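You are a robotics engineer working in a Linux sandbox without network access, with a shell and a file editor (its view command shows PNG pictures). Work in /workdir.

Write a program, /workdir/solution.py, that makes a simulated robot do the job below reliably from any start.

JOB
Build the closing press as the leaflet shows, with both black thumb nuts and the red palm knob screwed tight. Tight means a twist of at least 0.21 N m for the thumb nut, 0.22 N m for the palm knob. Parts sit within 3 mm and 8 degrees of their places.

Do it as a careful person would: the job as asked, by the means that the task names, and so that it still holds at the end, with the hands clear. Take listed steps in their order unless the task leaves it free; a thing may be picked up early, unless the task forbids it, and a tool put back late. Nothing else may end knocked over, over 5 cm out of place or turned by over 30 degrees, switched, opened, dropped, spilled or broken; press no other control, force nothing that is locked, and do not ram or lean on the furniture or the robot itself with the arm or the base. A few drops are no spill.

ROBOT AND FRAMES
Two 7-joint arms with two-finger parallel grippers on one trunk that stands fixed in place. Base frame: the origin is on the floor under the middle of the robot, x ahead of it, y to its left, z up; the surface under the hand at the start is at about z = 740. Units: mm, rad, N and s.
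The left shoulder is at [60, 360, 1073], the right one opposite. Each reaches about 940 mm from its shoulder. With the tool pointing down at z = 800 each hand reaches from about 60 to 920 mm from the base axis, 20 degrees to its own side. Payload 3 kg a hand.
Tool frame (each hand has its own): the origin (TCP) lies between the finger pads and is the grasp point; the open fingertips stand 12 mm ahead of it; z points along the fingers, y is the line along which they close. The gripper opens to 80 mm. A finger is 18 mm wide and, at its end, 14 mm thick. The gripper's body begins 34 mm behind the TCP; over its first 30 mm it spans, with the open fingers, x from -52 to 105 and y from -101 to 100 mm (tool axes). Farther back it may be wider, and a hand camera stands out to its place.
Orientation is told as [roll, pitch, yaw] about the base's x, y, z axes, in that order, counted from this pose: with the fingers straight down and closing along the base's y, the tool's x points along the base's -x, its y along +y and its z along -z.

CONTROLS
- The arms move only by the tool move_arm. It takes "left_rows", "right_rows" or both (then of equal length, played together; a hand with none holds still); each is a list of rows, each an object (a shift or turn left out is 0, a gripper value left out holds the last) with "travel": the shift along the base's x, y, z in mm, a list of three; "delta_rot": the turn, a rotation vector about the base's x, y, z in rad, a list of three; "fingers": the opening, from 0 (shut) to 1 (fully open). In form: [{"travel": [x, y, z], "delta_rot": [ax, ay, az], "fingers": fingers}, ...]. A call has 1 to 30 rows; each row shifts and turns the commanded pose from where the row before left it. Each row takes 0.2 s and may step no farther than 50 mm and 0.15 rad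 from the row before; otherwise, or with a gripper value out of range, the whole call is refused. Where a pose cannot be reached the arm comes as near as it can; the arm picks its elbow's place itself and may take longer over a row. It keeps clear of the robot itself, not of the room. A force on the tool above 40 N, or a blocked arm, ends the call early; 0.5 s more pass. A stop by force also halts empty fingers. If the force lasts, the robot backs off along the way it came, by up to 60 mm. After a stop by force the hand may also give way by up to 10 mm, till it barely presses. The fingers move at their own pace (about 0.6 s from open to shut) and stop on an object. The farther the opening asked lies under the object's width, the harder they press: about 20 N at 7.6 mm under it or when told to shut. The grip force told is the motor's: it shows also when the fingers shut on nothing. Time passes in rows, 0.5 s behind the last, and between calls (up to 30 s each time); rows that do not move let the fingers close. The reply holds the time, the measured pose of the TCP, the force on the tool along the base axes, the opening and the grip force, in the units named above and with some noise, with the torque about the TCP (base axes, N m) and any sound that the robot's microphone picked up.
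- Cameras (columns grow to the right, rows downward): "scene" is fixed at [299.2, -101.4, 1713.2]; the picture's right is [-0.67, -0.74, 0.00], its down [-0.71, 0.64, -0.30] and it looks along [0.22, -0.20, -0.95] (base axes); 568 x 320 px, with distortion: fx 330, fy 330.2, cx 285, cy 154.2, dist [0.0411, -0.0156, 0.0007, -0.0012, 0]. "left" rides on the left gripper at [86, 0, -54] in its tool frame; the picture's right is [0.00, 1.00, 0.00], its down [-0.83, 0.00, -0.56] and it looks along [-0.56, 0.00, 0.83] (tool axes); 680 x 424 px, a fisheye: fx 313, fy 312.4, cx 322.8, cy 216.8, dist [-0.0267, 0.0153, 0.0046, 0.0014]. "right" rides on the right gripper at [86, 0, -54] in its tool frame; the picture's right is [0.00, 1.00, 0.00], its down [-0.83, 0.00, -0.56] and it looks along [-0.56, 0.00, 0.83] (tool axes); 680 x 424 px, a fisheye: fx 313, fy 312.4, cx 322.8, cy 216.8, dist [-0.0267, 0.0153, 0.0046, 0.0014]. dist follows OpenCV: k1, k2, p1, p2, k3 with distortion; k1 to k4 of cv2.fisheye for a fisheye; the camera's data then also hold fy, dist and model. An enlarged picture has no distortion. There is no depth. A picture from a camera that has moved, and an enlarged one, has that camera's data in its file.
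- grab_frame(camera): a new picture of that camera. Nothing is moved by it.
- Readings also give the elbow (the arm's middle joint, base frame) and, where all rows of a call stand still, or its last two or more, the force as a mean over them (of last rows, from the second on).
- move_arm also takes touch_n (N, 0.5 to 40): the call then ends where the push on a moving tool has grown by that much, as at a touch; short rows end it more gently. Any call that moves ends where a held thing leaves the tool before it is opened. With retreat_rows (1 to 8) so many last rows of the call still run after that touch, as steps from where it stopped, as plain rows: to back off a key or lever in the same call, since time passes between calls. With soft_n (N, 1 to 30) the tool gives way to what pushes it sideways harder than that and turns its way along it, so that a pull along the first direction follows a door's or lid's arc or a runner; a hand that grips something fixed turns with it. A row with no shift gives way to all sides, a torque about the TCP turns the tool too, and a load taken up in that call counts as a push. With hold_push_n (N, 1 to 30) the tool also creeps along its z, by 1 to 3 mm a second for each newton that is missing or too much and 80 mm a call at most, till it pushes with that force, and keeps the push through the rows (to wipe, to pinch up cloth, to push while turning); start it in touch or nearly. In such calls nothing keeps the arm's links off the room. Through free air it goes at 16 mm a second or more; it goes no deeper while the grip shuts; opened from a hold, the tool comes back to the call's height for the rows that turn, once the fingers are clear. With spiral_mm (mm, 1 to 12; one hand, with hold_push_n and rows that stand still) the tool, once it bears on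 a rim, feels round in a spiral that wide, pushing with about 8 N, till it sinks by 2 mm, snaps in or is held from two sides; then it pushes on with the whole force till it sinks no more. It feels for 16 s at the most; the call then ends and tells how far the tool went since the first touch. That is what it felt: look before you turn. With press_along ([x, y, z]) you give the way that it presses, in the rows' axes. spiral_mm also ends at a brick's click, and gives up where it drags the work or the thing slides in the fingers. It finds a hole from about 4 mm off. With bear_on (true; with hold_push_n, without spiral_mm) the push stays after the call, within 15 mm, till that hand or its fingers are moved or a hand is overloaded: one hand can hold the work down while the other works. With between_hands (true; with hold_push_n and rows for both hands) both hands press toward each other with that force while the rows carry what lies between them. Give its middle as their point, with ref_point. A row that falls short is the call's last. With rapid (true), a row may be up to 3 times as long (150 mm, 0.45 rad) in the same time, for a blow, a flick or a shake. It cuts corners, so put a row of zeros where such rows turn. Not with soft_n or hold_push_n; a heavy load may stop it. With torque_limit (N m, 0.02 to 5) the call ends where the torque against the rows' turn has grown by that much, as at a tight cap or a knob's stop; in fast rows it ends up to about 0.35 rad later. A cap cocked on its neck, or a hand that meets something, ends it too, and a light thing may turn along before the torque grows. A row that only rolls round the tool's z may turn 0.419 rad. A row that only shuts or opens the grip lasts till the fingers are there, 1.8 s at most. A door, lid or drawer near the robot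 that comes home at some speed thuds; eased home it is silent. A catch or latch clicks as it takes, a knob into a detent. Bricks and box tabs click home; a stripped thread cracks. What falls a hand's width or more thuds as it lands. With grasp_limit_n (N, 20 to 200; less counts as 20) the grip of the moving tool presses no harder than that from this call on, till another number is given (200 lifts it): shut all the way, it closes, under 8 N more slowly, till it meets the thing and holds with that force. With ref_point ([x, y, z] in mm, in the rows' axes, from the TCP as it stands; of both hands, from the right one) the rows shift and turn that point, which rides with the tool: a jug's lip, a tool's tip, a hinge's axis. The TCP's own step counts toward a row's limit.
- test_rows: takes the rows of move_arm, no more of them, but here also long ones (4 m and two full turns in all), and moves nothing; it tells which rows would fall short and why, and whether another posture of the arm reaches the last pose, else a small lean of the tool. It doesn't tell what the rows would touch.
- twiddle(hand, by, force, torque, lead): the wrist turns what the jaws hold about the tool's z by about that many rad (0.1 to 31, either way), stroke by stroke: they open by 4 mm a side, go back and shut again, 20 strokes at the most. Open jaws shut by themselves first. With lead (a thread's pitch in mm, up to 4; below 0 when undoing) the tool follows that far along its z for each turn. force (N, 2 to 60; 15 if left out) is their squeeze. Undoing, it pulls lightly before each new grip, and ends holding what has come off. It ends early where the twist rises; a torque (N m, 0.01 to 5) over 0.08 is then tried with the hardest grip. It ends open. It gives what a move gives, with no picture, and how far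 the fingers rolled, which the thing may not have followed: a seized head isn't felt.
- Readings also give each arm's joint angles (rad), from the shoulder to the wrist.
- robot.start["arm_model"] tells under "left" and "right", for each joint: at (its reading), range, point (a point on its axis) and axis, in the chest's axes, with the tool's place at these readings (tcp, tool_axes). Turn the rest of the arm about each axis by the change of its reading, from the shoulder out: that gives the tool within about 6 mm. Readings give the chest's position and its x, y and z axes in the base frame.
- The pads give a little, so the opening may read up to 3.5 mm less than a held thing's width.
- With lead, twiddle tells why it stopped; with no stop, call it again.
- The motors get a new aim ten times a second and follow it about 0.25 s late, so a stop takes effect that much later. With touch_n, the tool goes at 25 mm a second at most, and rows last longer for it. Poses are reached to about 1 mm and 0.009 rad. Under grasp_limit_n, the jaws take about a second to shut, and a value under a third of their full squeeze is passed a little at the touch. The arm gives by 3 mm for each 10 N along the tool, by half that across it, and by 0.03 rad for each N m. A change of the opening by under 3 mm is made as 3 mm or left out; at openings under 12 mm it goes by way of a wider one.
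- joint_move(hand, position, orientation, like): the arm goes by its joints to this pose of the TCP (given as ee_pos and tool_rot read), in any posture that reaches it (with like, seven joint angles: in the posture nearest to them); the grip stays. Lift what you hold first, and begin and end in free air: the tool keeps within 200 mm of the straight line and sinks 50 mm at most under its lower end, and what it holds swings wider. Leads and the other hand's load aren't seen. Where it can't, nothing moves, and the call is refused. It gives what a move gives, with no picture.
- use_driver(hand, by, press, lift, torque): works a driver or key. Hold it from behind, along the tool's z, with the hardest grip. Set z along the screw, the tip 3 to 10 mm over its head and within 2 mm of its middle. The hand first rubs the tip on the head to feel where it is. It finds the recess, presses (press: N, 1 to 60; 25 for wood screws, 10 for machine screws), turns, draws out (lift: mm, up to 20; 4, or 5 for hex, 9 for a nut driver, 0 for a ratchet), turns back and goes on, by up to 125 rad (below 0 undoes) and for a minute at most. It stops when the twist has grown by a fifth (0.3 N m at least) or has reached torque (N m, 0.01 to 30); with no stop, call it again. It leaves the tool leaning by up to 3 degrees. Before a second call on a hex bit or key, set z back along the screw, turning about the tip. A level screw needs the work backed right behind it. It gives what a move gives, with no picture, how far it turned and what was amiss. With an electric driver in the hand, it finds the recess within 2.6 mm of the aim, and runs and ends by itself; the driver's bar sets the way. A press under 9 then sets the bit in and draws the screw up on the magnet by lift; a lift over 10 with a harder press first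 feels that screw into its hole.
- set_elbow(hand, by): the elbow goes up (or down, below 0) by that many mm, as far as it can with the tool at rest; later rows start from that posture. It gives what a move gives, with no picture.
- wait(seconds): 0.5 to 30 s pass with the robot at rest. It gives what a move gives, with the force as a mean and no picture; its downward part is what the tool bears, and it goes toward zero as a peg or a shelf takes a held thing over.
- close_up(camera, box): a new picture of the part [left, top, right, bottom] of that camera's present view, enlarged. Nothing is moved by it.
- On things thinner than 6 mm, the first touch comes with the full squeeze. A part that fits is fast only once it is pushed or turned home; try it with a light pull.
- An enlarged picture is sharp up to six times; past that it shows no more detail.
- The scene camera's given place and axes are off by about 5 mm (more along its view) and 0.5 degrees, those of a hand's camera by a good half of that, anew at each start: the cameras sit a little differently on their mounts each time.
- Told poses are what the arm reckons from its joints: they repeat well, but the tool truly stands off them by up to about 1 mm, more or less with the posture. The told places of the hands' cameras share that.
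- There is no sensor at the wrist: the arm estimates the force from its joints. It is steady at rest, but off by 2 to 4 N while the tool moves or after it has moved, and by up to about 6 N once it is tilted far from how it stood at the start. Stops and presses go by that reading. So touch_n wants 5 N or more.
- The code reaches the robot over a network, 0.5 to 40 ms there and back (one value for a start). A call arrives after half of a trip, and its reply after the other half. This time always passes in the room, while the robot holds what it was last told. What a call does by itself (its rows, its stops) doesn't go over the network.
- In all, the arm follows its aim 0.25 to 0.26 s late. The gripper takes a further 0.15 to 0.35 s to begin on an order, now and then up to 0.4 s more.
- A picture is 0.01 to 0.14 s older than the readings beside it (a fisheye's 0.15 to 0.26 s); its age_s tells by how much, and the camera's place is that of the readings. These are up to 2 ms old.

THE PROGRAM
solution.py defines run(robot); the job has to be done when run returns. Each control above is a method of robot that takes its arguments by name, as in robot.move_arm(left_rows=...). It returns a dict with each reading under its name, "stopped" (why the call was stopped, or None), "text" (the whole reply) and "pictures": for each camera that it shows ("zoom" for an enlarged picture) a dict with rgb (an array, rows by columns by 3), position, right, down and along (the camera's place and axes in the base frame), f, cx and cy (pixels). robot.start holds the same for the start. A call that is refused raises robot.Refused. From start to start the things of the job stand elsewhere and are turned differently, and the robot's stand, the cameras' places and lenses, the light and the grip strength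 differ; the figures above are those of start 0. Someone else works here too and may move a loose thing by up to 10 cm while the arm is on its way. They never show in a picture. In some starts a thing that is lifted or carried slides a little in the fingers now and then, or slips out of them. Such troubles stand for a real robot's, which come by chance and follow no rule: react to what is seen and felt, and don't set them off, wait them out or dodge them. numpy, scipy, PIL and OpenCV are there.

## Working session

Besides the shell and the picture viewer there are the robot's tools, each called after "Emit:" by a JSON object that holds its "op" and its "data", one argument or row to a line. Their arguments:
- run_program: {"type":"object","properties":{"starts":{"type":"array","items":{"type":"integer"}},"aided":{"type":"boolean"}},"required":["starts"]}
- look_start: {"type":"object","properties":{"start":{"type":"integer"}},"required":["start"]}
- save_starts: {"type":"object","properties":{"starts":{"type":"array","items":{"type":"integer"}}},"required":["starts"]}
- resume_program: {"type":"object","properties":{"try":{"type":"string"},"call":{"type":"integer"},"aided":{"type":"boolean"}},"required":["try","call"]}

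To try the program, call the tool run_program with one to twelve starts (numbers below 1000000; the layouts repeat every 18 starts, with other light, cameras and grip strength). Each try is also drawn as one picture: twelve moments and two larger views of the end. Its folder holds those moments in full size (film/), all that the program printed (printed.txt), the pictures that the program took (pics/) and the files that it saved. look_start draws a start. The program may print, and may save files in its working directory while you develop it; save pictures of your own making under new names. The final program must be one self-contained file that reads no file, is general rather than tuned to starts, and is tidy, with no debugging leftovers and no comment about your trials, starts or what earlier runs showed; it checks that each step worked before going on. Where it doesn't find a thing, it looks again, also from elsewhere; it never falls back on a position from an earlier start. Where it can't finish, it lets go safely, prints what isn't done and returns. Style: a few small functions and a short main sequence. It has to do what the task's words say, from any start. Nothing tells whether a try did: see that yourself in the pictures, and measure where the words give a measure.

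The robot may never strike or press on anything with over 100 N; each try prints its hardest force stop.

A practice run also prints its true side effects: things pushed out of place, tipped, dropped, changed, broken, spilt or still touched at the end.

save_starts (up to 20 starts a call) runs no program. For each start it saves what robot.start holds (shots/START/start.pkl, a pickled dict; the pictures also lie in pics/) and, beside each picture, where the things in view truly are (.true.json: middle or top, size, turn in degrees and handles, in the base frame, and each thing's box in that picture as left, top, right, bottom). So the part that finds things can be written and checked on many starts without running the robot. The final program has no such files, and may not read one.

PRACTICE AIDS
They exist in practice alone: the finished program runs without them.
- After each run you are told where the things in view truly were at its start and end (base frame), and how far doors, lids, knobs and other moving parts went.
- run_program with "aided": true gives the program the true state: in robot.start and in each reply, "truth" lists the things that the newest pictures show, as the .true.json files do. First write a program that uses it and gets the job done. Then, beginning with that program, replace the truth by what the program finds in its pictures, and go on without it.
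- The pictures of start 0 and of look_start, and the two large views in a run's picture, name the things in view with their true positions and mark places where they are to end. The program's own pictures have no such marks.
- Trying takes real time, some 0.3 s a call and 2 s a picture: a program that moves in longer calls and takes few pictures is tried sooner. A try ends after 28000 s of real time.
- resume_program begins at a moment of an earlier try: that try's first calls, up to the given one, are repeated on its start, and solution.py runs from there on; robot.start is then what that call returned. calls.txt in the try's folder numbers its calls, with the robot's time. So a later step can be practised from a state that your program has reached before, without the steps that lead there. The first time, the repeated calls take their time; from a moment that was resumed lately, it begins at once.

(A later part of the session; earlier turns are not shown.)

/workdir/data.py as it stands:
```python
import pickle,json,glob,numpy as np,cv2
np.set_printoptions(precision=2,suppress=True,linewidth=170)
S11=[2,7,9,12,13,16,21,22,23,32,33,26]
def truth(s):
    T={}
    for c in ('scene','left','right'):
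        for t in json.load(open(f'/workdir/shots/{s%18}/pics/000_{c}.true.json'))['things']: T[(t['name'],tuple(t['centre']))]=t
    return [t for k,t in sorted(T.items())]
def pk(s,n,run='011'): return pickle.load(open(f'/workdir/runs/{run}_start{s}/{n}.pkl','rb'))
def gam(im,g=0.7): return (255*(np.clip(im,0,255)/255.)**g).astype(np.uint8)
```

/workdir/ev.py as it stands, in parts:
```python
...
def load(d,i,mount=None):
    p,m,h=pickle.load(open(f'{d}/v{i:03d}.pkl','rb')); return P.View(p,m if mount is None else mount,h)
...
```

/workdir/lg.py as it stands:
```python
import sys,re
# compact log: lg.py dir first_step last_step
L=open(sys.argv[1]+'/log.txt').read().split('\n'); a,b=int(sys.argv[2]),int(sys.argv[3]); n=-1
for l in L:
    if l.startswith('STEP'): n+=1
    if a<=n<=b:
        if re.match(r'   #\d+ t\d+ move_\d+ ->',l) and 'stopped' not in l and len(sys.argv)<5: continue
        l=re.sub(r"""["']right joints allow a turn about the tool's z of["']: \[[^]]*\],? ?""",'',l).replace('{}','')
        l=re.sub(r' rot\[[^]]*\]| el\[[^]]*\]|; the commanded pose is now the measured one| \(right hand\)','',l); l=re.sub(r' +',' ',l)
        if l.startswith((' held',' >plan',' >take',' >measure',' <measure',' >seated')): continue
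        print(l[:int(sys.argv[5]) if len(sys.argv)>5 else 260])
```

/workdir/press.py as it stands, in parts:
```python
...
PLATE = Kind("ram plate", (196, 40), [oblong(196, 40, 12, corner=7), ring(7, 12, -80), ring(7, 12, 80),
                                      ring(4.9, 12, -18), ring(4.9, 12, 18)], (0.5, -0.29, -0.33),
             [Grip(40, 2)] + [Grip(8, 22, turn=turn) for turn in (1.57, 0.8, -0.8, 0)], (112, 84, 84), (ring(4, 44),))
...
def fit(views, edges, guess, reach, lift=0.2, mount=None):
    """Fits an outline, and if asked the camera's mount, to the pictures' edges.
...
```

```bash
cd /workdir; python3 lg.py runs/013_start55 15 17 all 170 | sed -n '18,200p' | grep -v " 98[45]\.[0-9]\]"
```

```text
 #468 t890 move_8{'touch_n': 7} -> [ 494.2 -389.3 891.9] F[-1. 2. -0.] T[ 0.13 -0.13 0.16] op42.8 gf44 stopped in row 7: the force on the tool changed by as much as was a
 #469 t891 move_4{'touch_n': 9} -> [ 494.2 -389.3 891.9] F[-1. -1. -2.] T[ 0.23 -0.18 0.12] op42.8 gf44 stopped in row 3: the force on the tool changed by as much as was 
 #470 t892 move_4{'touch_n': 9} -> [ 494.2 -389.3 891.9] F[-1. 0. -0.] T[ 0.27 -0.16 0.13] op42.8 gf44 stopped in row 2: the force on the tool changed by as much as was a
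 FAILED lower the palm knob did not go in
 FAILED build_in the palm knob did not go in
TROUBLE the palm knob did not go in
 >set_down t892 #470 ([ 407.28 -671.58 769. 0.85 0. ] 53.8)
 #471 t894 move_4 -> [ 494.6 -390.5 934.9] F[ 0. 0. -2.] T[ 0.09 -0.12 0.04] op42.8 gf44 
 #472 t898 move_21 -> [ 406.5 -671.6 782.9] F[-0. -0. -2.] T[0.2 0.02 0.11] op42.8 gf44 
 #473 t900 move_9{'touch_n': 7} -> [ 406.7 -671.6 769.3] F[-0. -2. 0.] T[0.19 0.07 0.19] op42.8 gf44 stopped in row 9: the force on the tool changed by as much as was ask
 #474 t902 move_1{'grasp_limit_n': 60} -> [ 406.8 -671.6 769.4] F[-0. -2. 0.] T[0.19 0.07 0.19] op53.6 gf0 
 #475 t904 move_9 -> [ 406.7 -671.9 935.4] F[ 1. 0. -3.] T[0.04 0.01 0.02] op53.6 gf0 
 >survey t904 #475 ()
 #476 t905 move_3 -> [ 406.9 -671.9 935.5] F[ 1. 0. -3.] T[0.03 0.01 0.02] op53.6 gf0 
 #477 t907 move_6 -> [ 458.9 -719.8 985. ] F[-1. 1. -1.] T[-0.06 -0.11 0.11] op53.6 gf0 
 #493 t922 move_6 -> [ 619.4 -320.6 985. ] F[-0. 2. -2.] T[-0.18 -0.1 0.08] op53.6 gf0 
 fit f072 palm knob v119-134 [ 406.48 -672.02 739.97 0. ] d [-0.51 -1.71 -0.03 0.14] q 0.59
STEP t935 #508 (palm knob ram plate 0)
 <plan ((palm knob [ 406.48 -672.02 739.97 0. ]) Grip(44,17.0,0.0,0.00) [ 406.48 -672.02 768.97 0.55 0. ] [ 493.99 -390.31 889. 0.85 0. ]) cpu 0.1
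 #510 t945 move_21 -> [ 405.9 -672. 935.9] F[-1. 1. -1.] T[-0.05 -0.01 0.09] op53.6 gf0 
 #512 t947 move_6 -> [ 406.6 -672. 807.7] F[-0. 0. -2.] T[ 0.03 -0.05 0. ] op53.6 gf0 
 fit f073 palm knob v135-136 [ 407.11 -671.08 739.99 0. ] d [ 0.62 0.94 0.02 -0.05] q 0.73
 #514 t948 move_3 -> [ 406.7 -670.4 797.2] F[ 0. 0. -1.] T[ 0.06 -0.03 0.25] op53.6 gf0 
 #515 t950 move_8{'touch_n': 10} -> [ 407.3 -671. 768.7] F[0. 1. 0.] T[-0.09 0.11 0.17] op53.6 gf0 
 #516 t952 move_1{'grasp_limit_n': 60} -> [ 407.3 -671. 768.6] F[0. 2. 0.] T[-0.11 0.12 0.17] op42.8 gf44 
 #518 t954 move_9 -> [ 406.9 -671.1 935.4] F[-0. 1. -1.] T[ 0. 0. -0.13] op42.8 gf44 
 <take Grip(44,16.6,0.2,0.00) cpu 0.1
 #520 t956 move_9 -> [ 535.2 -426.5 934.8] F[-1. 1. -3.] T[-0.04 -0.28 0.01] op42.8 gf44 
 #522 t958 move_5 -> [ 452.6 -354.6 935.3] F[-0. 2. -1.] T[-0.05 -0.01 0.15] op42.8 gf44 
 fit f074 base v137-138 [ 487.62 -390.14 740.01 1.58] d [-6.37 0.18 0.01 0.3 ] q 0.66
 fit f075 ram plate v137-138 [ 487.5 -389.74 824.01 1.57] d [-0.12 0.4 0.01 -0.51] q 0.61
 >lower t958 #524 (palm knob [ 487.63 -389.58 888.61 0.85 0. ])
 #525 t960 move_5 -> [ 488.1 -389.7 908.1] F[ 0. 0. -2.] T[0. 0.03 0.12] op42.8 gf43 
 #526 t961 move_5{'touch_n': 10} -> [ 487.4 -389.1 899.9] F[-1. 0. 0.] T[-0.03 -0.12 0.1 ] op42.8 gf44 
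 #527 t963 move_8{'touch_n': 7} -> [ 487.8 -389. 891.9] F[ 2. 2. -1.] T[ 0.01 -0.02 0.05] op42.8 gf44 stopped in row 8: the force on the tool changed by as much as was as
 #528 t964 move_4{'touch_n': 9} -> [ 488.5 -389. 891.8] F[-0. 1. -1.] T[-0.04 -0.03 0.06] op42.8 gf44 stopped in row 3: the force on the tool changed by as much as was as
 #529 t965 move_4{'touch_n': 9} -> [ 488.6 -388.9 891.8] F[ 0. 1. -2.] T[-0.15 -0.04 0.05] op42.8 gf44 stopped in row 2: the force on the tool changed by as much as was a
 FAILED lower the palm knob did not go in
 FAILED build_in the palm knob did not go in
TROUBLE the palm knob did not go in
 >set_down t965 #529 ([ 407.11 -671.08 768.99 0.55 0. ] 53.8)
 #530 t967 move_4 -> [ 487.8 -388.7 935.2] F[ 1. 1. -4.] T[ 0.01 0.12 -0.05] op42.8 gf44 
 #531 t971 move_21 -> [ 406.4 -670.5 783.3] F[ 0. 0. -2.] T[-0.02 0. 0.15] op42.8 gf43 
 #532 t974 move_9{'touch_n': 7} -> [ 406.7 -670.6 768.7] F[0. 1. 2.] T[-0.04 0.04 0.12] op42.8 gf44 
 #533 t975 move_1{'grasp_limit_n': 60} -> [ 406.6 -670.8 768.2] F[-0. 0. -1.] T[ 0.1 -0.06 0.09] op53.6 gf0 
 #534 t977 move_9 -> [ 405.9 -671.3 935.7] F[-0. 1. -2.] T[ 0.08 -0.07 0.04] op53.6 gf0 
 >survey t977 #534 ()
 #535 t978 move_3 -> [ 406. -671.4 935.7] F[ 0. 1. -2.] T[ 0.09 -0.06 0.04] op53.6 gf0 
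 fit f076 palm knob v139-154 [ 405.9 -671.07 739.99 0.05] d [-1.72 -0.93 -0.01 2.64] q 0.60
STEP t1008 #567 (palm knob ram plate 0)
 <plan ((palm knob [ 405.9 -671.07 739.99 0.05]) Grip(44,17.0,0.0,0.00) [ 405.9 -671.07 768.99 0.7 0. ] [ 487.62 -390.14 889. 0.85 0. ]) cpu 0.2
 #569 t1019 move_21 -> [ 405. -671.2 935.5] F[ 0. 2. -0.] T[0.01 0.13 0.05] op53.6 gf0 
 #571 t1021 move_6 -> [ 406. -671.1 806.9] F[ 0. -1. -2.] T[ 0.11 -0.03 0.19] op53.6 gf0 
 fit f077 palm knob v155-156 [ 406.26 -670.85 740.02 0.05] d [0.36 0.22 0.03 0.04] q 0.60
 #573 t1022 move_3 -> [ 406.1 -670.9 797.4] F[ 0. 1. -1.] T[-0.06 -0.08 0.04] op53.6 gf0 
 #574 t1024 move_8{'touch_n': 10} -> [ 406. -670.8 769.5] F[ 2. -0. -1.] T[0.11 0.13 0.29] op53.6 gf0 
 #575 t1026 move_1{'grasp_limit_n': 60} -> [ 406. -670.8 768.8] F[ 2. 2. -1.] T[-0.08 0.09 0.21] op42.8 gf44 
 #577 t1028 move_9 -> [ 405.3 -670.8 935.6] F[ 0. 0. -2.] T[0.04 0.03 0.08] op42.8 gf44 
 <take Grip(44,16.8,-0.2,0.00) cpu 0.2
 #579 t1031 move_9 -> [ 529.8 -425.7 935.3] F[-1. 1. -2.] T[-0.03 0. 0.05] op42.8 gf44 
 #581 t1032 move_5 -> [ 445.9 -354.7 935.2] F[-1. 1. -2.] T[ 0.09 -0.24 0.08] op42.8 gf44 
 fit f078 base v157-158 [ 487.9 -389.71 739.99 1.58] d [ 0.28 0.42 -0.01 0.11] q 0.65
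 fit f079 ram plate v157-158 [ 487.78 -389.28 824.01 1.57] d [-0.12 0.43 0.01 -0.54] q 0.61
 >lower t1032 #583 (palm knob [ 487.67 -389.41 888.78 0.85 0. ])
 #584 t1034 move_5 -> [ 487.8 -389.5 909. ] F[-0. -0. -1.] T[0.13 0.05 0.1 ] op42.8 gf44 
 #585 t1036 move_5{'touch_n': 10} -> [ 488.1 -389.2 899.6] F[ 1. -0. -2.] T[ 0.04 -0.03 0.11] op42.8 gf44 
 #586 t1038 move_8{'touch_n': 7} -> [ 487.8 -389.4 891.7] F[-1. -1. -2.] T[-0.04 -0.05 0.15] op42.8 gf44 stopped in row 8: the force on the tool changed by as much as was
 #587 t1039 move_4{'touch_n': 9} -> [ 487.8 -389.5 891.7] F[-0. 2. -1.] T[-0.2 -0.07 0.11] op42.8 gf44 stopped in row 3: the force on the tool changed by as much as was a
 #588 t1040 move_4{'touch_n': 9} -> [ 487.8 -389.5 891.7] F[-1. 2. -0.] T[-0.07 -0.03 0.11] op42.8 gf44 stopped in row 2: the force on the tool changed by as much as was 
 FAILED lower the palm knob did not go in
 FAILED build_in the palm knob did not go in
TROUBLE the palm knob did not go in
 >set_down t1040 #588 ([ 406.26 -670.85 769.02 0.7 0. ] 53.8)
 #589 t1041 move_4 -> [ 487.7 -389.4 934.7] F[ 0. 1. -2.] T[-0.09 0.06 0.01] op42.8 gf44 
 #590 t1046 move_21 -> [ 405.8 -670. 783.5] F[ 0. 1. -1.] T[ 0.1 -0.13 0.17] op42.8 gf44 
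 #591 t1048 move_9{'touch_n': 7} -> [ 405.6 -670.7 769.1] F[-0. -1. -0.] T[ 0.09 -0.14 0.17] op42.8 gf44 stopped in row 8: the force on the tool changed by as much as was
 #592 t1049 move_1{'grasp_limit_n': 60} -> [ 405.6 -670.7 769.1] F[-0. -1. -1.] T[ 0.09 -0.13 0.17] op53.6 gf0 
 #593 t1052 move_9 -> [ 405.4 -670.9 935.2] F[-1. 1. -1.] T[-0.04 -0.05 0.04] op53.6 gf0 
 >survey t1052 #593 ()
 #594 t1053 move_3 -> [ 405.5 -671.1 935.2] F[-1. 1. -1.] T[-0.05 -0.05 0.04] op53.6 gf0 
 #597 t1057 move_7 -> [ 613.4 -669.4 983.7] F[-0. 1. -0.] T[-0.05 -0.05 0.06] op53.6 gf0 
 fit f080 palm knob v159-174 [ 405.5 -670.33 739.97 0.06] d [-1.4 -1.61 -0.03 3.34] q 0.67
END t1082
```

```bash
cd /workdir; grep -E "^   #(47[5-9]|48[0-9]|49[0-9]|50[0-9]|510) " runs/013_start55/log.txt | cut -c1-140; for s in 57 59 61; do echo $s; grep -E "fit f[0-9]+ base|>survey|TROUBLE" runs/013_start$s/log.txt | tail -14| cut -c1-120; done
```

```text
   #475 t904 move_9 -> [ 406.7 -671.9  935.4] rot[0.   0.   0.85] F[ 1.  0. -3.] T[0.04 0.01 0.02] op53.6 gf0 el[  47. -487. 1374.]  {"right
   #476 t905 move_3 -> [ 406.9 -671.9  935.5] rot[0.   0.   0.85] F[ 1.  0. -3.] T[0.03 0.01 0.02] op53.6 gf0 el[  47. -487. 1374.]  {"right
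   #477 t907 move_6 -> [ 458.9 -719.8  985. ] rot[-0.    0.3   1.15] F[-1.  1. -1.] T[-0.06 -0.11  0.11] op53.6 gf0 el[  96. -478. 1376.]  {
   #479 t909 move_7 -> [ 620.2 -669.7  984.3] rot[-0.    0.3   1.15] F[-1. -0. -1.] T[ 0.07 -0.2   0.08] op53.6 gf0 el[ 187. -550. 1306.]  {
   #481 t911 move_8 -> [ 386.  -620.5  985.3] rot[0.   0.29 1.15] F[ 0. -1. -2.] T[ 0.02 -0.09  0.1 ] op53.6 gf0 el[ -21. -484. 1364.]  {"ri
   #483 t913 move_4 -> [ 337.3 -570.3  984.4] rot[0.   0.29 1.15] F[ 1.  1. -1.] T[0.05 0.04 0.06] op53.6 gf0 el[ -86. -477. 1341.]  {"right
   #485 t915 move_9 -> [ 595.  -520.6  984.6] rot[0.   0.3  1.15] F[-1.  1. -1.] T[-0.09 -0.18  0.09] op53.6 gf0 el[ 208. -315. 1361.]  {"ri
   #487 t916 move_4 -> [ 546.6 -470.1  984.3] rot[0.   0.3  1.15] F[-0. -0. -1.] T[-0.06 -0.14  0.  ] op53.6 gf0 el[ 148. -363. 1388.]  {"ri
   #489 t918 move_7 -> [ 376.1 -420.2  984.9] rot[0.   0.3  1.15] F[ 1. -0. -1.] T[0.13 0.06 0.19] op53.6 gf0 el[ -22. -511. 1351.]  {"right
   #491 t920 move_6 -> [ 506.8 -369.8  985.4] rot[0.   0.3  1.15] F[ 0.  0. -1.] T[ 0.09 -0.11  0.13] op53.6 gf0 el[ 113. -404. 1392.]  {"ri
   #493 t922 move_6 -> [ 619.4 -320.6  985. ] rot[0.   0.3  1.15] F[-0.  2. -2.] T[-0.18 -0.1   0.08] op53.6 gf0 el[ 198. -270. 1355.]  {"ri
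   #495 t924 move_7 -> [ 434.9 -270.9  985.1] rot[0.   0.3  1.15] F[ 0.  0. -2.] T[-0.05 -0.1   0.12] op53.6 gf0 el[  91. -440. 1388.]  {"ri
   #497 t925 move_4 -> [ 382.6 -220.5  984.9] rot[0.   0.3  1.15] F[ 1.  1. -2.] T[-0.07  0.02  0.12] op53.6 gf0 el[  81. -449. 1387.]  {"ri
   #499 t927 move_8 -> [ 595.7 -170.6  985.1] rot[0.   0.3  1.15] F[-1.  1. -1.] T[-0.21 -0.18  0.19] op53.6 gf0 el[ 185. -230. 1345.]  {"ri
   #501 t929 move_5 -> [ 522.  -120.5  985.2] rot[0.   0.3  1.15] F[-1.  0. -2.] T[ 0.01 -0.12  0.09] op53.6 gf0 el[ 150. -257. 1370.]  {"ri
   #503 t931 move_8 -> [296.  -70.9 984.7] rot[0.   0.3  1.15] F[ 1.  0. -0.] T[0.04 0.14 0.12] op53.6 gf0 el[ 104. -386. 1396.]  {"right jo
   #505 t933 move_7 -> [470.1 -20.7 985.1] rot[0.   0.3  1.15] F[-0.  2. -1.] T[-0.16 -0.21  0.14] op53.6 gf0 el[ 136. -229. 1362.]  {"right
   #507 t935 move_6 -> [616.4  29.3 984.8] rot[0.   0.3  1.15] F[-1.  1. -2.] T[-0.05 -0.19  0.11] op53.6 gf0 el[ 231. -151. 1258.]  {"right
   #510 t945 move_21 -> [ 405.9 -672.   935.9] rot[0.   0.   0.55] F[-1.  1. -1.] T[-0.05 -0.01  0.09] op53.6 gf0 el[  36. -498. 1368.]  {"r
57
  fit f083 base v127-128 [ 524.63 -302.17  740.      1.51] d [ 0.29  0.68 -0.   -0.08] q 0.56
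  fit f086 base v133-134 [ 523.67 -303.33  740.      1.51] d [-0.96 -1.16  0.   -0.14] q 0.45
  fit f089 base v139-140 [ 523.46 -302.98  740.      1.51] d [-0.21  0.35  0.    0.29] q 0.43
  fit f093 base v145-146 [ 523.37 -303.16  740.      1.51] d [-0.09 -0.18 -0.    0.07] q 0.37
  fit f097 base v151-152 [ 523.38 -303.38  740.      1.51] d [ 0.01 -0.22 -0.    0.01] q 0.34
  fit f101 base v157-158 [ 523.34 -302.49  740.01    1.51] d [-0.04  0.89  0.01 -0.02] q 0.60
TROUBLE the palm knob did not go in
 >survey t1107 #596 ()
  fit f105 base v177-178 [ 521.72 -303.11  740.      1.53] d [-1.61 -0.62  0.    0.84] q 0.25
TROUBLE the ram plate is no longer where it was
 >survey t1174 #649 ()
  fit f109 base v197-198 [ 518.1  -302.95  740.      1.55] d [-3.63  0.16 -0.    1.48] q 0.12
TROUBLE the ram plate is no longer where it was
 >survey t1241 #702 ()
59
  fit f052 base v87-88 [ 604.25 -318.87  739.98    1.43] d [ 0.62  0.53 -0.02 -0.06] q 0.53
  fit f055 base v93-94 [ 602.54 -320.03  740.      1.43] d [-1.71 -1.16 -0.   -0.22] q 0.43
  fit f058 base v99-100 [ 602.95 -319.65  740.      1.43] d [0.4  0.38 0.   0.14] q 0.38
  fit f062 base v105-106 [ 602.97 -320.21  740.      1.43] d [ 0.03 -0.56 -0.    0.01] q 0.24
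  fit f066 base v111-112 [ 602.9  -319.69  740.      1.44] d [-0.07  0.53  0.    0.32] q 0.31
  fit f070 base v117-118 [ 603.11 -319.52  740.      1.43] d [ 0.21  0.17  0.   -0.34] q 0.62
TROUBLE the palm knob did not go in
 >survey t898 #476 ()
  fit f074 base v137-138 [ 602.3  -320.11  740.      1.45] d [-0.81 -0.6   0.    1.2 ] q 0.18
TROUBLE the ram plate is no longer where it was
 >survey t964 #529 ()
  fit f077 base v157-158 [ 602.3  -320.01  740.      1.45] d [-0.81 -0.5  -0.    1.14] q 0.19
TROUBLE the ram plate is no longer where it was
 >survey t1032 #582 ()
61
  fit f062 base v105-106 [ 695.07 -331.46  740.      1.59] d [-0.72 -0.25 -0.    0.49] q 0.16
TROUBLE the ram plate is no longer where it was
 >survey t792 #416 ()
  fit f067 base v125-126 [ 695.21 -331.62  740.      1.58] d [-0.58 -0.41 -0.    0.03] q 0.27
  fit f071 base v131-132 [ 693.11 -331.39  739.99    1.58] d [-2.1   0.23 -0.01  0.05] q 0.32
  fit f075 base v137-138 [ 691.97 -331.4   740.01    1.58] d [-1.15 -0.01  0.01 -0.05] q 0.36
TROUBLE the ram plate is no longer where it was
 >survey t919 #521 ()
  fit f079 base v157-158 [ 691.56 -331.8   739.99    1.58] d [-0.41 -0.4  -0.01 -0.06] q 0.29
TROUBLE the ram plate is no longer where it was
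 >survey t986 #574 ()
  fit f083 base v177-178 [ 691.81 -331.43  740.      1.58] d [ 0.25  0.36 -0.    0.01] q 0.34
TROUBLE the ram plate is no longer where it was
 >survey t1052 #627 ()
```

```bash
cd /workdir; cat > t.py <<'E'
from ev import *
d='runs/013_start55'
for rng,x0 in ((range(117,139),491),(range(139,159),488),(range(159,175),484)):
  for i in rng:
    v=load(d,i)
    g=np.array([x0,-390,824,1.57])
    p,q=P.fit([v],P.PLATE.edges,g,8)
    print(i,v.position.round(0),p,'%.2f'%q) if q>0.25 else None
E
python3 t.py
```

```text
117 [ 479. -489.  990.] [ 493.83 -390.05  824.01    1.56] 0.67
118 [ 397. -417.  991.] [ 493.95 -389.67  824.      1.57] 0.52
120 [ 592. -727. 1061.] [ 487.16 -389.89  824.      1.57] 0.41
123 [ 568. -579. 1061.] [ 487.83 -389.98  824.      1.58] 0.39
124 [ 519. -528. 1061.] [ 487.24 -390.27  824.      1.57] 0.36
125 [ 349. -478. 1062.] [ 486.57 -389.39  824.      1.57] 0.45
126 [ 479. -428. 1062.] [ 488.55 -389.42  824.01    1.57] 0.47
127 [ 591. -379. 1062.] [ 488.29 -389.83  824.      1.57] 0.42
128 [ 407. -329. 1062.] [ 487.51 -389.69  824.      1.57] 0.45
129 [ 355. -278. 1062.] [ 487.6  -389.69  824.      1.57] 0.40
132 [ 268. -129. 1061.] [ 488.15 -389.08  824.      1.58] 0.36
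137 [ 479. -489.  989.] [ 487.51 -389.72  824.01    1.57] 0.68
138 [ 396. -417.  989.] [ 487.43 -392.15  824.      1.57] 0.49
142 [ 351. -633. 1062.] [ 489.06 -389.14  824.      1.55] 0.32
143 [ 602. -584. 1062.] [ 488.24 -390.2   824.      1.57] 0.46
144 [ 555. -533. 1062.] [ 487.9  -391.42  824.      1.58] 0.32
145 [ 389. -483. 1062.] [ 487.71 -389.52  824.      1.57] 0.37
146 [ 516. -433. 1062.] [ 487.97 -389.67  824.      1.57] 0.51
147 [ 627. -383. 1062.] [ 488.2  -388.64  824.      1.57] 0.36
148 [ 446. -333. 1062.] [ 486.81 -389.05  824.      1.57] 0.37
149 [ 394. -283. 1062.] [ 487.7  -389.7   824.      1.58] 0.62
150 [ 603. -233. 1061.] [ 487.98 -389.    824.      1.57] 0.39
157 [ 473. -488.  990.] [ 487.79 -389.25  824.      1.57] 0.68
158 [ 389. -417.  989.] [ 487.7  -389.45  824.      1.57] 0.52
164 [ 533. -533. 1062.] [ 480.55 -388.4   824.      1.58] 0.47
165 [ 368. -483. 1062.] [ 479.83 -388.52  824.      1.58] 0.43
166 [ 494. -433. 1062.] [ 480.69 -388.87  824.      1.58] 0.47
167 [ 604. -383. 1061.] [ 480.28 -388.17  824.      1.58] 0.39
168 [ 424. -333. 1062.] [ 480.22 -388.68  824.      1.58] 0.39
169 [ 372. -284. 1062.] [ 480.27 -388.58  824.      1.58] 0.41
170 [ 581. -233. 1062.] [ 485.22 -388.18  824.      1.59] 0.27
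```

```bash
cd /workdir; python3 lg.py runs/013_start57 0 6 | cut -c1-150 | grep -vE "seated True|grasp_limit|touch_n': 10"
```

```text
STEP t61 #52 (die block base 0)
 <plan ((die block [ 357.7 -242.86 740.01 1.54]) Grip(36,6.0,-32.0,0.00) [ 356.56 -274.84 758.63 1.54 0.15] [ 522.65 -334.68 778.61 1.51 0.15]) cpu 0.
 fit f017 die block v25-26 [ 357.34 -242.01 740.03 1.54] d [-0.36 0.86 0.02 0.02] q 0.74
 <take Grip(36,5.5,-32.0,0.00) cpu 0.2
 fit f018 base v27-28 [ 524.45 -302.94 740.02 1.51] d [-0.13 -0.2 0.02 0.01] q 0.90
 >lower t96 #68 (die block [ 522.52 -334.9 778.07 1.51 0.15])
 #71 t102 move_8{'touch_n': 7} -> [ 523. -334.7 778.3] F[-1. -1. 2.] T[-0.03 -0.07 0.12] op35.7 gf36 
 fit f019 die block v29-30 [ 524.31 -302.54 759.64 1.5 ] d [-0.14 0.39 -0.36 -0.47] q 0.94
STEP t109 #77 (locating pin die block -45)
 <plan ((locating pin [ 467.29 -117.32 739.97 -0.26]) Grip(14,28.0,0.0,0.00) [ 467.29 -117.32 779.97 0.85 0. ] [ 521.73 -347.85 790. 1.3 0. ]) cpu 0.6
 fit f020 locating pin v31-32 [ 466.71 -116.11 739.97 -0.32] d [-0.58 1.21 0. -3.14] q 0.79
 <take Grip(14,28.0,0.8,0.00) cpu 0.1
 fit f021 base v33-34 [ 524.34 -302.87 739.98 1.51] d [-0.11 0.06 -0.02 0.16] q 0.82
 fit f022 die block v33-34 [ 524.33 -302.7 760.01 1.5 ] d [-0.01 0.17 0.01 -0.55] q 0.73
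 >lower t124 #93 (locating pin [ 521.54 -346.79 790.03 1.3 0. ])
 #96 t130 move_8{'touch_n': 7} -> [ 521.8 -347.2 810.8] F[-1. -1. 0.] T[-0.01 -0.09 0.23] op12.8 gf36 
 #97 t133 move_10{'touch_n': 9} -> [ 521.8 -346.8 790. ] F[-1. -1. 3.] T[0.01 0.02 0.2 ] op12.8 gf36 
 fit f023 locating pin v35-36 [ 521.43 -347.07 748.53 1.51] d [-0.31 0.72 -1.47 -0.24] q 0.76
STEP t139 #103 (locating pin die block 45)
 <plan ((locating pin [535.04 -4.4 739.98 -0.39]) Grip(14,28.0,0.0,0.00) [535.04 -4.4 779.98 0.85 0. ] [ 526.93 -257.95 790. -1.4 0. ]) cpu 0.3
 fit f024 locating pin v37-38 [534.41 -3.65 740. -0.33] d [-0.63 0.75 0.02 3.61] q 0.91
 <take Grip(14,27.9,-0.1,0.00) cpu 0.2
 fit f025 base v39-40 [ 524.52 -302.63 740.02 1.51] d [ 0.19 0.25 0.02 -0.1 ] q 0.80
 fit f026 die block v39-40 [ 524.56 -302.77 760. 1.5 ] d [ 0.03 -0.15 0. -0.53] q 0.67
 >lower t157 #119 (locating pin [ 527.62 -257.79 789.9 -1.4 0. ])
 #122 t162 move_8{'touch_n': 7} -> [ 527.7 -257.6 811.2] F[-0. -0. 1.] T[ 0.02 -0.1 0.23] op12.8 gf36 
 #123 t165 move_10{'touch_n': 9} -> [ 527.2 -257.3 791.2] F[-1. -0. 1.] T[ 0. -0.07 0.19] op12.8 gf36 stopped in row 9: the force on the tool changed 
 #124 t166 move_3{'touch_n': 9} -> [ 528. -257.3 791.3] F[-1. -0. 1.] T[-0.02 -0.04 0.19] op12.8 gf36 stopped in row 3: the force on the tool changed 
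 fit f027 locating pin v41-42 [ 527.78 -258.02 749.52 1.48] d [ 0.59 -0.32 -0.48 -1.65] q 0.96
STEP t172 #130 (lock nest die block -18)
 <plan ((lock nest [314.72 -60.75 739.99 1.94]) Grip(19,18.0,0.0,0.00) [314.72 -60.75 769.99 1.94 0. ] [ 523.46 -320.59 790. 1.51 0. ]) cpu 0.1
 fit f028 lock nest v43-44 [314.05 -60.03 739.99 1.93] d [-0.67 0.72 -0. -0.06] q 0.83
 <take Grip(19,17.9,0.7,0.00) cpu 0.2
 fit f029 base v45-46 [ 524.44 -303.1 740.02 1.51] d [-0.09 -0.47 0.02 -0.03] q 0.84
 fit f030 die block v45-46 [ 524.35 -303.06 760.02 1.5 ] d [-0.09 0.04 0.02 -0.38] q 0.66
 >lower t191 #146 (lock nest [ 523.2 -320.32 789.91 1.5 0. ])
 #149 t197 move_8{'touch_n': 7} -> [ 523.2 -320.4 801.7] F[-2. -1. 1.] T[ 0.09 -0.17 0.12] op18.1 gf36 
 #150 t199 move_7{'touch_n': 9} -> [ 523.8 -320.1 792.5] F[-4. -2. 8.] T[ 0.1 -0.18 0.11] op18.1 gf36 
 #151 t200 move_4{'touch_n': 9} -> [ 524. -320.1 792.6] F[-2. -1. 2.] T[ 0.11 -0.14 0.08] op18.1 gf36 stopped in row 3: the force on the tool changed 
 FAILED lower the lock nest did not go in
 FAILED build_in the lock nest did not go in
TROUBLE the lock nest did not go in
 >set_down t200 #151 ([314.05 -60.03 769.99 1.93 0. ] 29.1)
 #154 t209 move_9{'touch_n': 7} -> [314.1 -59.9 772.7] F[-0. -1. 1.] T[ 0.15 -0.08 0.09] op18.1 gf36 stopped in row 7: the force on the tool changed b
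 >survey t213 #156 ()
 fit f031 ram plate v47-62 [ 641.14 -337.84 739.95 1.51] d [ 0.71 -0.74 -0.05 -0.59] q 0.52
 fit f032 punch v47-62 [ 411.9 -311.19 740.02 -0.25] d [ 0.47 -0.09 0.02 -14.14] q 0.47
 fit f033 lock nest v47-62 [603.69 -95.43 740. 2.61] d [ 0.26 -0.34 0. 0.69] q 0.39
 fit f034 punch v47-62 [ 406.98 -228.19 740.07 -0.23] d [ -0.45 -0.09 0.07 -12.93] q 0.49
 fit f035 keeper bar v47-62 [ 418.82 -517.24 739.98 0.74] d [-0.61 1.86 -0.02 1.05] q 0.34
 fit f036 palm knob v47-62 [ 590.96 -505.85 739.95 -0.08] d [ 1.53 -1.75 -0.05 -4.81] q 0.49
 fit f037 lock nest v47-62 [313.8 -61.52 739.98 1.93] d [ 0.36 -0.42 -0.02 1.88] q 0.31
 fit f038 thumb nut v47-62 [ 344.28 -470.31 740.03 0.13] d [ 0.85 -0.21 0.03 7.6 ] q 0.51
 fit f039 thumb nut v47-62 [ 386.15 -382.76 740.01 0.17] d [ 0.71 -0.66 0.01 9.66] q 0.47
 fit f040 stop collar v47-62 [ 533.03 -130.2 739.96 -0.07] d [-0.41 -1.1 -0.04 -3.9 ] q 0.34
 fit f041 stop collar v47-62 [ 635.51 -202.87 739.98 0.14] d [-0.92 0.23 -0.02 8.13] q 0.23
 fit f042 return spring v47-62 [ 480.3 -471.87 740.02 -0.06] d [-0.13 -0.77 0.02 -3.63] q 0.38
 fit f043 return spring v47-62 [ 298.42 -314.17 740. -0.25] d [ 0.99 -1.08 0. -14.53] q 0.19
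STEP t246 #189 (lock nest die block -18)
 <plan ((lock nest [603.69 -95.43 740. 2.61]) Grip(19,18.0,0.0,0.00) [603.69 -95.43 770. -0.53 0. ] [ 523.36 -321.07 790. 1.51 0. ]) cpu 0.1
 fit f044 lock nest v63-64 [603.38 -94.42 740.02 2.6 ] d [-0.31 1.02 0.01 -0.47] q 0.88
 <take Grip(19,18.4,-0.1,0.00) cpu 0.2
 fit f045 base v65-66 [ 524.27 -303.44 740. 1.52] d [-0.17 -0.34 0. 0.25] q 0.67
 fit f046 die block v65-66 [ 524.07 -303.33 760.02 1.51] d [-0.19 0.11 0.02 -0.27] q 0.59
 >lower t280 #205 (lock nest [ 522.98 -321.45 790.38 1.51 0. ])
 #208 t286 move_8{'touch_n': 7} -> [ 522.6 -321.3 801.5] F[ 0. -0. 1.] T[0.08 0.05 0.16] op18.1 gf36 
 #209 t288 move_7{'touch_n': 9} -> [ 523.2 -321.4 790.5] F[ 0. -0. 4.] T[0.03 0.1 0.13] op18.1 gf36 
 fit f047 lock nest v67-68 [ 523.05 -320.91 759.36 1.51] d [-0.22 0.5 -0.64 -0.25] q 0.95
STEP t294 #215 (lock nest die block 18)
 <plan ((lock nest [313.8 -61.52 739.98 1.93]) Grip(19,18.0,0.0,0.00) [313.8 -61.52 770.92 1.93 0.3 ] [ 525.26 -285.47 790.94 -1.63 0.3 ]) cpu 0.0
 fit f048 lock nest v69-70 [313.84 -60.6 739.97 1.93] d [ 0.04 0.92 -0. -0.03] q 0.87
 <take Grip(19,18.1,0.7,0.00) cpu 0.1
 fit f049 base v71-72 [ 524.47 -302.38 740.03 1.51] d [ 0.21 1.06 0.03 -0.2 ] q 0.65
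 fit f050 die block v71-72 [ 524.21 -302.65 760.02 1.5 ] d [-0.26 -0.28 0.02 -0.52] q 0.47
 >lower t313 #231 (lock nest [ 525.39 -285.42 791.03 -1.64 0.3 ])
 #234 t319 move_8{'touch_n': 7} -> [ 524.9 -285.2 802. ] F[-1. -0. 0.] T[ 0.01 -0.12 0.15] op18.1 gf36 
 #235 t321 move_7{'touch_n': 9} -> [ 525.4 -284.8 793.1] F[-1. -1. 1.] T[ 0.04 -0.07 0.17] op18.1 gf36 stopped in row 6: the force on the tool changed
 #236 t322 move_4{'touch_n': 9} -> [ 525.4 -284.8 793.1] F[-1. -1. 1.] T[-0.02 -0.06 0.14] op18.1 gf36 stopped in row 4: the force on the tool changed
 FAILED lower the lock nest did not go in
 FAILED build_in the lock nest did not go in
TROUBLE the lock nest did not go in
 >set_down t322 #236 ([313.84 -60.6 770.91 1.93 0.3 ] 29.1)
 #240 t335 move_9{'touch_n': 7} -> [314.9 -61.2 773.1] F[ 0. -2. 1.] T[0.3 0.1 0.12] op18.1 gf36 stopped in row 7: the force on the tool changed by as
 >survey t338 #242 ()
 fit f051 ram plate v73-88 [ 641.27 -337.41 739.98 1.51] d [ 0.8 0.97 -0.02 -0.51] q 0.41
 fit f052 punch v73-88 [ 412.38 -311.21 740.04 -0.27] d [ 0.9 0.16 0.04 -15.7 ] q 0.57
 fit f053 keeper bar v73-88 [ 419.18 -517.25 739.99 0.74] d [ 1.7 0.13 -0.01 -1.8 ] q 0.33
 fit f054 punch v73-88 [ 407.35 -228.25 740.09 -0.27] d [ -0.13 0.12 0.09 -15.73] q 0.62
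 fit f055 lock nest v73-88 [315.19 -62.97 739.98 1.94] d [ 0.72 -0.59 -0.02 2.3 ] q 0.33
 fit f056 palm knob v73-88 [ 591.34 -505.57 739.97 0.07] d [ 1.87 0.81 -0.03 3.83] q 0.48
 fit f057 thumb nut v73-88 [ 344.55 -470.21 740.03 0.1 ] d [1.08 0.17 0.03 5.78] q 0.48
 fit f058 thumb nut v73-88 [ 386.33 -382.63 740.04 -0.14] d [ 0.85 -0.25 0.04 -8.16] q 0.50
 fit f059 stop collar v73-88 [ 635.59 -203.2 739.97 -0.17] d [-0.89 -0.82 -0.03 -9.49] q 0.24
 fit f060 stop collar v73-88 [ 533.48 -129.95 740.01 -0. ] d [-0.99 -0.57 0.01 -0.01] q 0.34
 fit f061 return spring v73-88 [ 480.21 -472.05 740.02 -0.1 ] d [ 0.74 -0.67 0.02 -5.56] q 0.31
 fit f062 return spring v73-88 [ 297.7 -314. 740.03 -0.01] d [ 0.23 -0.63 0.03 -0.34] q 0.23
STEP t372 #275 (lock nest die block 18)
 <plan ((lock nest [315.19 -62.97 739.98 1.94]) Grip(19,18.0,0.0,0.00) [315.19 -62.97 770.92 -1.2 0.3 ] [ 525.53 -284.41 790.94 -1.63 0.3 ]) cpu 0.0
 fit f063 lock nest v89-90 [314.53 -62.45 739.97 1.93] d [-0.66 0.52 -0.01 -0.44] q 0.74
 <take Grip(19,18.6,-0.4,0.00) cpu 0.2
 fit f064 base v91-92 [ 524.24 -302.43 740.02 1.51] d [-0.23 -0.05 0.02 -0.01] q 0.70
 fit f065 die block v91-92 [ 523.52 -301.56 760.02 1.51] d [-0.72 0.86 0.02 0.17] q 0.47
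 >lower t406 #291 (lock nest [ 524.55 -283.22 791.53 -1.63 0.3 ])
 #294 t412 move_8{'touch_n': 7} -> [ 525.2 -283.4 803.5] F[-0. -3. 1.] T[-0.02 -0.21 0.12] op18.1 gf36 
 #295 t414 move_7{'touch_n': 9} -> [ 525.4 -283.5 791.5] F[ 0. -4. 3.] T[-0.02 -0.03 0.14] op18.1 gf36 
 fit f066 lock nest v93-94 [ 524.44 -283.64 759.38 1.51] d [-0.87 0.82 -0.62 0.05] q 0.94
```

```bash
cd /workdir; (python3 lg.py runs/013_start59 0 4;python3 lg.py runs/013_start61 3 4; python3 lg.py runs/013_start61 11 11 ) | sed -e 's/stopped in row/s/; s/: the force on the tool changed.*//; s/: it sank and bears again, or is held from two sides//' | cut -c1-210 | grep -vE "seated True|grasp_limit|touch_n': 10"
```

```text
STEP t62 #52 (die block base 0)
 <plan ((die block [ 413.09 -108.12 739.99 1.55]) Grip(36,6.0,-32.0,0.00) [ 412.58 -140.11 758.6 1.55 0.15] [ 599.36 -351.22 778.61 1.43 0.15]) cpu 0.1
 fit f017 die block v25-26 [ 413.31 -107.61 739.99 1.55] d [ 0.22 0.51 0.01 -0.02] q 0.78
 <take Grip(36,5.8,-31.8,0.00) cpu 0.2
 fit f018 base v27-28 [ 603.46 -319.49 740.02 1.43] d [-0.31 0.04 0.02 0.01] q 0.69
 >lower t97 #68 (die block [ 599.08 -350.99 778.41 1.43 0.15])
 #71 t103 move_8{'touch_n': 7} -> [ 599.4 -350.9 781.8] F[ 1. -1. -3.] T[-0.11 -0.06 -0.01] op35.6 gf33 s 4
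 #72 t109 move_3{'hold_push_n': 8, 'spiral_mm': 4, 'press_along': [0, 0, -1]} -> [ 600.7 -350.7 778.1] F[-2. -1. 0.] T[-0.04 -0.03 -0.17] op35.6 gf33 s 3 {'the right tool went since the first tou
 fit f019 die block v29-30 [ 604.35 -318.65 760.08 1.43] d [0.89 0.84 0.08 0.08] q 0.97
STEP t116 #78 (locating pin die block -45)
 <plan ((locating pin [ 708.35 -174.41 739.91 0.25]) Grip(14,28.0,0.0,0.00) [ 708.35 -174.41 779.91 1. 0. ] [ 597.26 -364.06 790. 1.15 0. ]) cpu 0.9
 fit f020 locating pin v31-32 [ 709.07 -173.58 739.92 0.18] d [ 0.73 0.83 0.01 -3.81] q 0.95
 <take Grip(14,28.2,-0.1,0.00) cpu 0.1
 fit f021 base v33-34 [ 603.85 -319.98 740.03 1.43] d [ 0.39 -0.49 0.03 0.03] q 0.67
 fit f022 die block v33-34 [ 604.66 -318.73 760.01 1.43] d [0.82 1.26 0.01 0.1 ] q 0.56
 >lower t131 #94 (locating pin [ 598.51 -363.42 790.18 1.15 0. ])
 #97 t137 move_8{'touch_n': 7} -> [ 598.6 -363.6 811.4] F[-1. 0. -1.] T[-0.03 -0.14 -0.18] op13.0 gf33 
 #98 t140 move_10{'touch_n': 9} -> [ 598.8 -363.9 790.1] F[-0. -1. 1.] T[-0.13 -0.22 0. ] op13.0 gf33 
 fit f023 locating pin v35-36 [ 597.85 -363.24 749.54 1.45] d [ 0.18 1.31 -0.46 0.84] q 0.98
STEP t146 #104 (locating pin die block 45)
 <plan ((locating pin [ 511.52 -323.03 739.99 0.39]) Grip(14,28.0,0.0,0.00) [ 511.52 -323.03 779.99 0.4 0. ] [ 610.02 -275.41 790. -1.4 0. ]) cpu 0.3
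 fit f024 locating pin v37-38 [ 511.24 -321.86 739.99 0.44] d [-0.28 1.17 0.01 3.31] q 0.71
 <take Grip(14,27.6,-0.2,0.00) cpu 0.2
 fit f025 base v39-40 [ 603.97 -318.81 740.01 1.43] d [0.13 1.17 0.01 0. ] q 0.48
 fit f026 die block v39-40 [ 604.92 -319.99 760.01 1.42] d [ 0.94 -1.18 0.01 -0.74] q 0.44
 >lower t162 #120 (locating pin [ 611.64 -275.35 789.61 -1.4 0. ])
 #123 t168 move_8{'touch_n': 7} -> [ 611.6 -275.4 811.1] F[ 0. 0. -1.] T[ 0. -0.08 -0.24] op12.7 gf33 
 #124 t170 move_10{'touch_n': 9} -> [ 611.6 -274.8 789.7] F[-2. -1. 4.] T[ 0.07 -0.1 -0.05] op12.7 gf33 
 fit f027 locating pin v41-42 [ 611.41 -274.19 750.02 1.47] d [1.26 0.04 0.02 1.86] q 0.78
STEP t177 #130 (lock nest die block -18)
 <plan ((lock nest [ 588.39 -128.17 740.01 2.7 ]) Grip(19,18.0,0.0,0.00) [ 588.39 -128.17 770.01 -0.44 0. ] [ 601.5 -336.64 790. 1.43 0. ]) cpu 0.2
 fit f028 lock nest v43-44 [ 589.34 -127.03 740.02 2.68] d [ 0.95 1.15 0.01 -1.28] q 0.67
 <take Grip(19,18.5,0.4,0.00) cpu 0.2
 fit f029 base v45-46 [ 603.54 -319.46 740.04 1.43] d [-0.44 -0.66 0.04 0. ] q 0.53
 fit f030 die block v45-46 [ 604.01 -318.75 760.02 1.43] d [ 0.47 0.71 0.02 -0.17] q 0.35
 >lower t193 #146 (lock nest [ 601.54 -336.18 790.48 1.43 0. ])
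 #149 t199 move_8{'touch_n': 7} -> [ 601.8 -337. 806.1] F[-0. -1. -0.] T[ 0.03 -0.06 0.01] op18.1 gf33 s 6
 #150 t202 move_3{'hold_push_n': 8, 'spiral_mm': 4, 'press_along': [0, 0, -1]} -> [ 602.4 -337.8 790.6] F[-1. 0. -0.] T[-0.07 -0.14 -0.13] op18.1 gf33 s 3 {'the right tool went since the first to
 fit f031 lock nest v47-48 [ 601.55 -336.35 760.36 1.44] d [0.48 0.95 0.36 0.11] q 0.95
STEP t208 #156 (lock nest die block 18)
 <plan ((lock nest [ 728.11 -129.61 740.01 1.51]) Grip(19,18.0,0.0,0.00) [ 728.11 -129.61 770.01 1.51 0. ] [ 606.01 -301.63 790. -1.71 0. ]) cpu 0.1
 fit f032 lock nest v49-50 [ 728.08 -129.41 740.02 1.5 ] d [-0.03 0.21 0.01 -0.08] q 0.71
 <take Grip(19,18.7,0.0,0.00) cpu 0.2
 fit f033 base v51-52 [ 604.39 -318.89 740.01 1.43] d [0.85 0.58 0.01 0.07] q 0.63
 fit f034 die block v51-52 [ 604.82 -318.78 760.02 1.43] d [ 0.43 0.11 0.02 -0.24] q 0.54
 >lower t227 #172 (lock nest [ 607.34 -300.97 790.68 -1.71 0. ])
 #175 t232 move_8{'touch_n': 7} -> [ 607.6 -301.4 802.3] F[ 0. -1. 1.] T[ 0.06 -0.29 -0.07] op18.1 gf33 
 #176 t234 move_7{'touch_n': 9} -> [ 607.4 -300.9 790.4] F[ 0. -1. 2.] T[-0.04 -0.08 -0.14] op18.1 gf33 
 fit f035 lock nest v53-54 [ 607.61 -300.68 760.32 1.43] d [ 0.77 0.37 0.32 -0.38] q 0.94
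STEP t170 #129 (lock nest die block -18)
 <plan ((lock nest [ 788.73 -166.61 740.03 0.34]) Grip(19,18.0,0.0,0.00) [ 788.73 -166.61 770.03 0.34 0. ] [ 696.29 -349.24 790. 1.58 0. ]) cpu 0.2
 fit f028 lock nest v43-44 [ 788.45 -165.65 740.03 0.34] d [-0.28 0.97 -0.01 0.12] q 0.77
 <take Grip(19,18.3,-0.0,0.00) cpu 0.2
 fit f029 base v45-46 [ 696.72 -331.27 739.98 1.58] d [ 0.53 -0.02 -0.02 0.01] q 0.51
 fit f030 die block v45-46 [ 697.38 -332.23 760. 1.58] d [ 0.66 -0.96 -0. -0. ] q 0.49
 >lower t186 #145 (lock nest [ 697.48 -350.24 790.27 1.58 0. ])
 #148 t192 move_8{'touch_n': 7} -> [ 698.6 -349.8 806.4] F[ 0. -0. 2.] T[ 0.11 -0.07 -0.05] op18.2 gf39 s 6
 #149 t196 move_3{'hold_push_n': 8, 'spiral_mm': 4, 'press_along': [0, 0, -1]} -> [ 696.5 -350.1 790.5] F[-1. -2. 2.] T[0.29 0.07 0.04] op18.2 gf39 s 3 {'the right tool went since the first touch
 fit f031 lock nest v47-48 [ 696.82 -350.76 759.34 1.57] d [ 0. -1.49 -0.66 -0.26] q 0.92
STEP t202 #155 (lock nest die block 18)
 <plan ((lock nest [ 840.87 -184.55 740.01 1.7 ]) Grip(19,18.0,0.0,0.00) [ 840.87 -184.55 770.01 1.7 0. ] [ 696.62 -313.27 790. -1.57 0. ]) cpu 0.1
 fit f032 lock nest v49-50 [ 840.79 -184.55 740.02 1.7 ] d [-0.08 0. 0.01 0.16] q 0.62
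 <take Grip(19,18.2,-0.5,0.00) cpu 0.2
 fit f033 base v51-52 [ 696.33 -331.8 739.97 1.58] d [-0.39 -0.54 -0.03 0.05] q 0.58
 fit f034 die block v51-52 [ 696.52 -332.34 759.98 1.58] d [ 0.19 -0.54 -0.02 0.03] q 0.54
 >lower t221 #171 (lock nest [ 696.39 -313.88 790.18 -1.56 0. ])
 #174 t226 move_8{'touch_n': 7} -> [ 696.8 -314. 805.6] F[-0. -1. 2.] T[0.07 0.04 0.01] op18.2 gf39 s 5
 #175 t229 move_3{'hold_push_n': 8, 'spiral_mm': 4, 'press_along': [0, 0, -1]} -> [ 695.8 -313.5 789.9] F[-1. -2. 4.] T[ 0.14 -0.05 -0.04] op18.2 gf39 s 3 {'the right tool went since the first to
 fit f035 lock nest v53-54 [ 696.59 -314.87 759.47 1.57] d [ 0.38 -1.06 -0.53 -0.34] q 0.85
STEP t583 #341 (thumb nut base 80)
 <plan ((thumb nut [ 591.99 -533.6 739.94 0.21]) Grip(29,5.0,0.0,0.00) [ 591.99 -533.6 757.55 1.45 -0.15] [ 696.03 -250.62 860.61 0.85 -0.15]) cpu 0.6
 fit f054 thumb nut v91-92 [ 591.18 -532.69 739.92 0.16] d [-0.81 0.91 -0.02 -2.45] q 0.81
 <take Grip(29,5.1,-0.0,0.00) cpu 0.2
 fit f055 base v93-94 [ 696.3 -331.25 739.98 1.58] d [-0.26 -0.63 -0.02 -0.07] q 0.34
 >lower t599 #357 (thumb nut [ 695.83 -251.29 860.68 0.85 -0.15])
 #360 t604 move_8{'touch_n': 7} -> [ 696.1 -251.3 868.1] F[-0. -1. 2.] T[0.08 0.07 0.03] op29.0 gf39 s 7
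 #361 t621 move_3{'hold_push_n': 8, 'spiral_mm': 4, 'press_along': [0, 0, -1]} -> [ 695.2 -251.3 860.9] F[-2. -8. 11.] T[0.17 0.37 0. ] op29.0 gf40 {'the right tool went since the first touch': [-0.3, 0.0, 0.0]
 >screw t623 #362 (thumb nut [ 695.86 -251.25 843. 1.58])
 #364 t692 twidd0{'by': 31, 'force': 20, 'torque': 0.35, 'lead': 1.25} -> [ 694.4 -251. 849.1] F[ 0. -1. -0.] T[ 0.21 0.17 -0.05] op42.6 gf0 {'fingers rolled': 19.722, 'strokes': 7}
 #365 t731 twidd0{'by': 31, 'force': 20, 'torque': 0.35, 'lead': 1.25} -> [ 694.7 -250.3 846.3] F[-0. -1. 1.] T[ 0.11 0.03 -0.05] op64.0 gf0 the twist at the wrist rose to the torque asked for {'fingers rolled'
 fit f056 thumb nut v95-96 [ 694.24 -250.91 839.06 1.6 ] d [-1.62 0.34 3.06 1.41] q 0.66
 <seated False cpu 0.1
NOT SEATED
```

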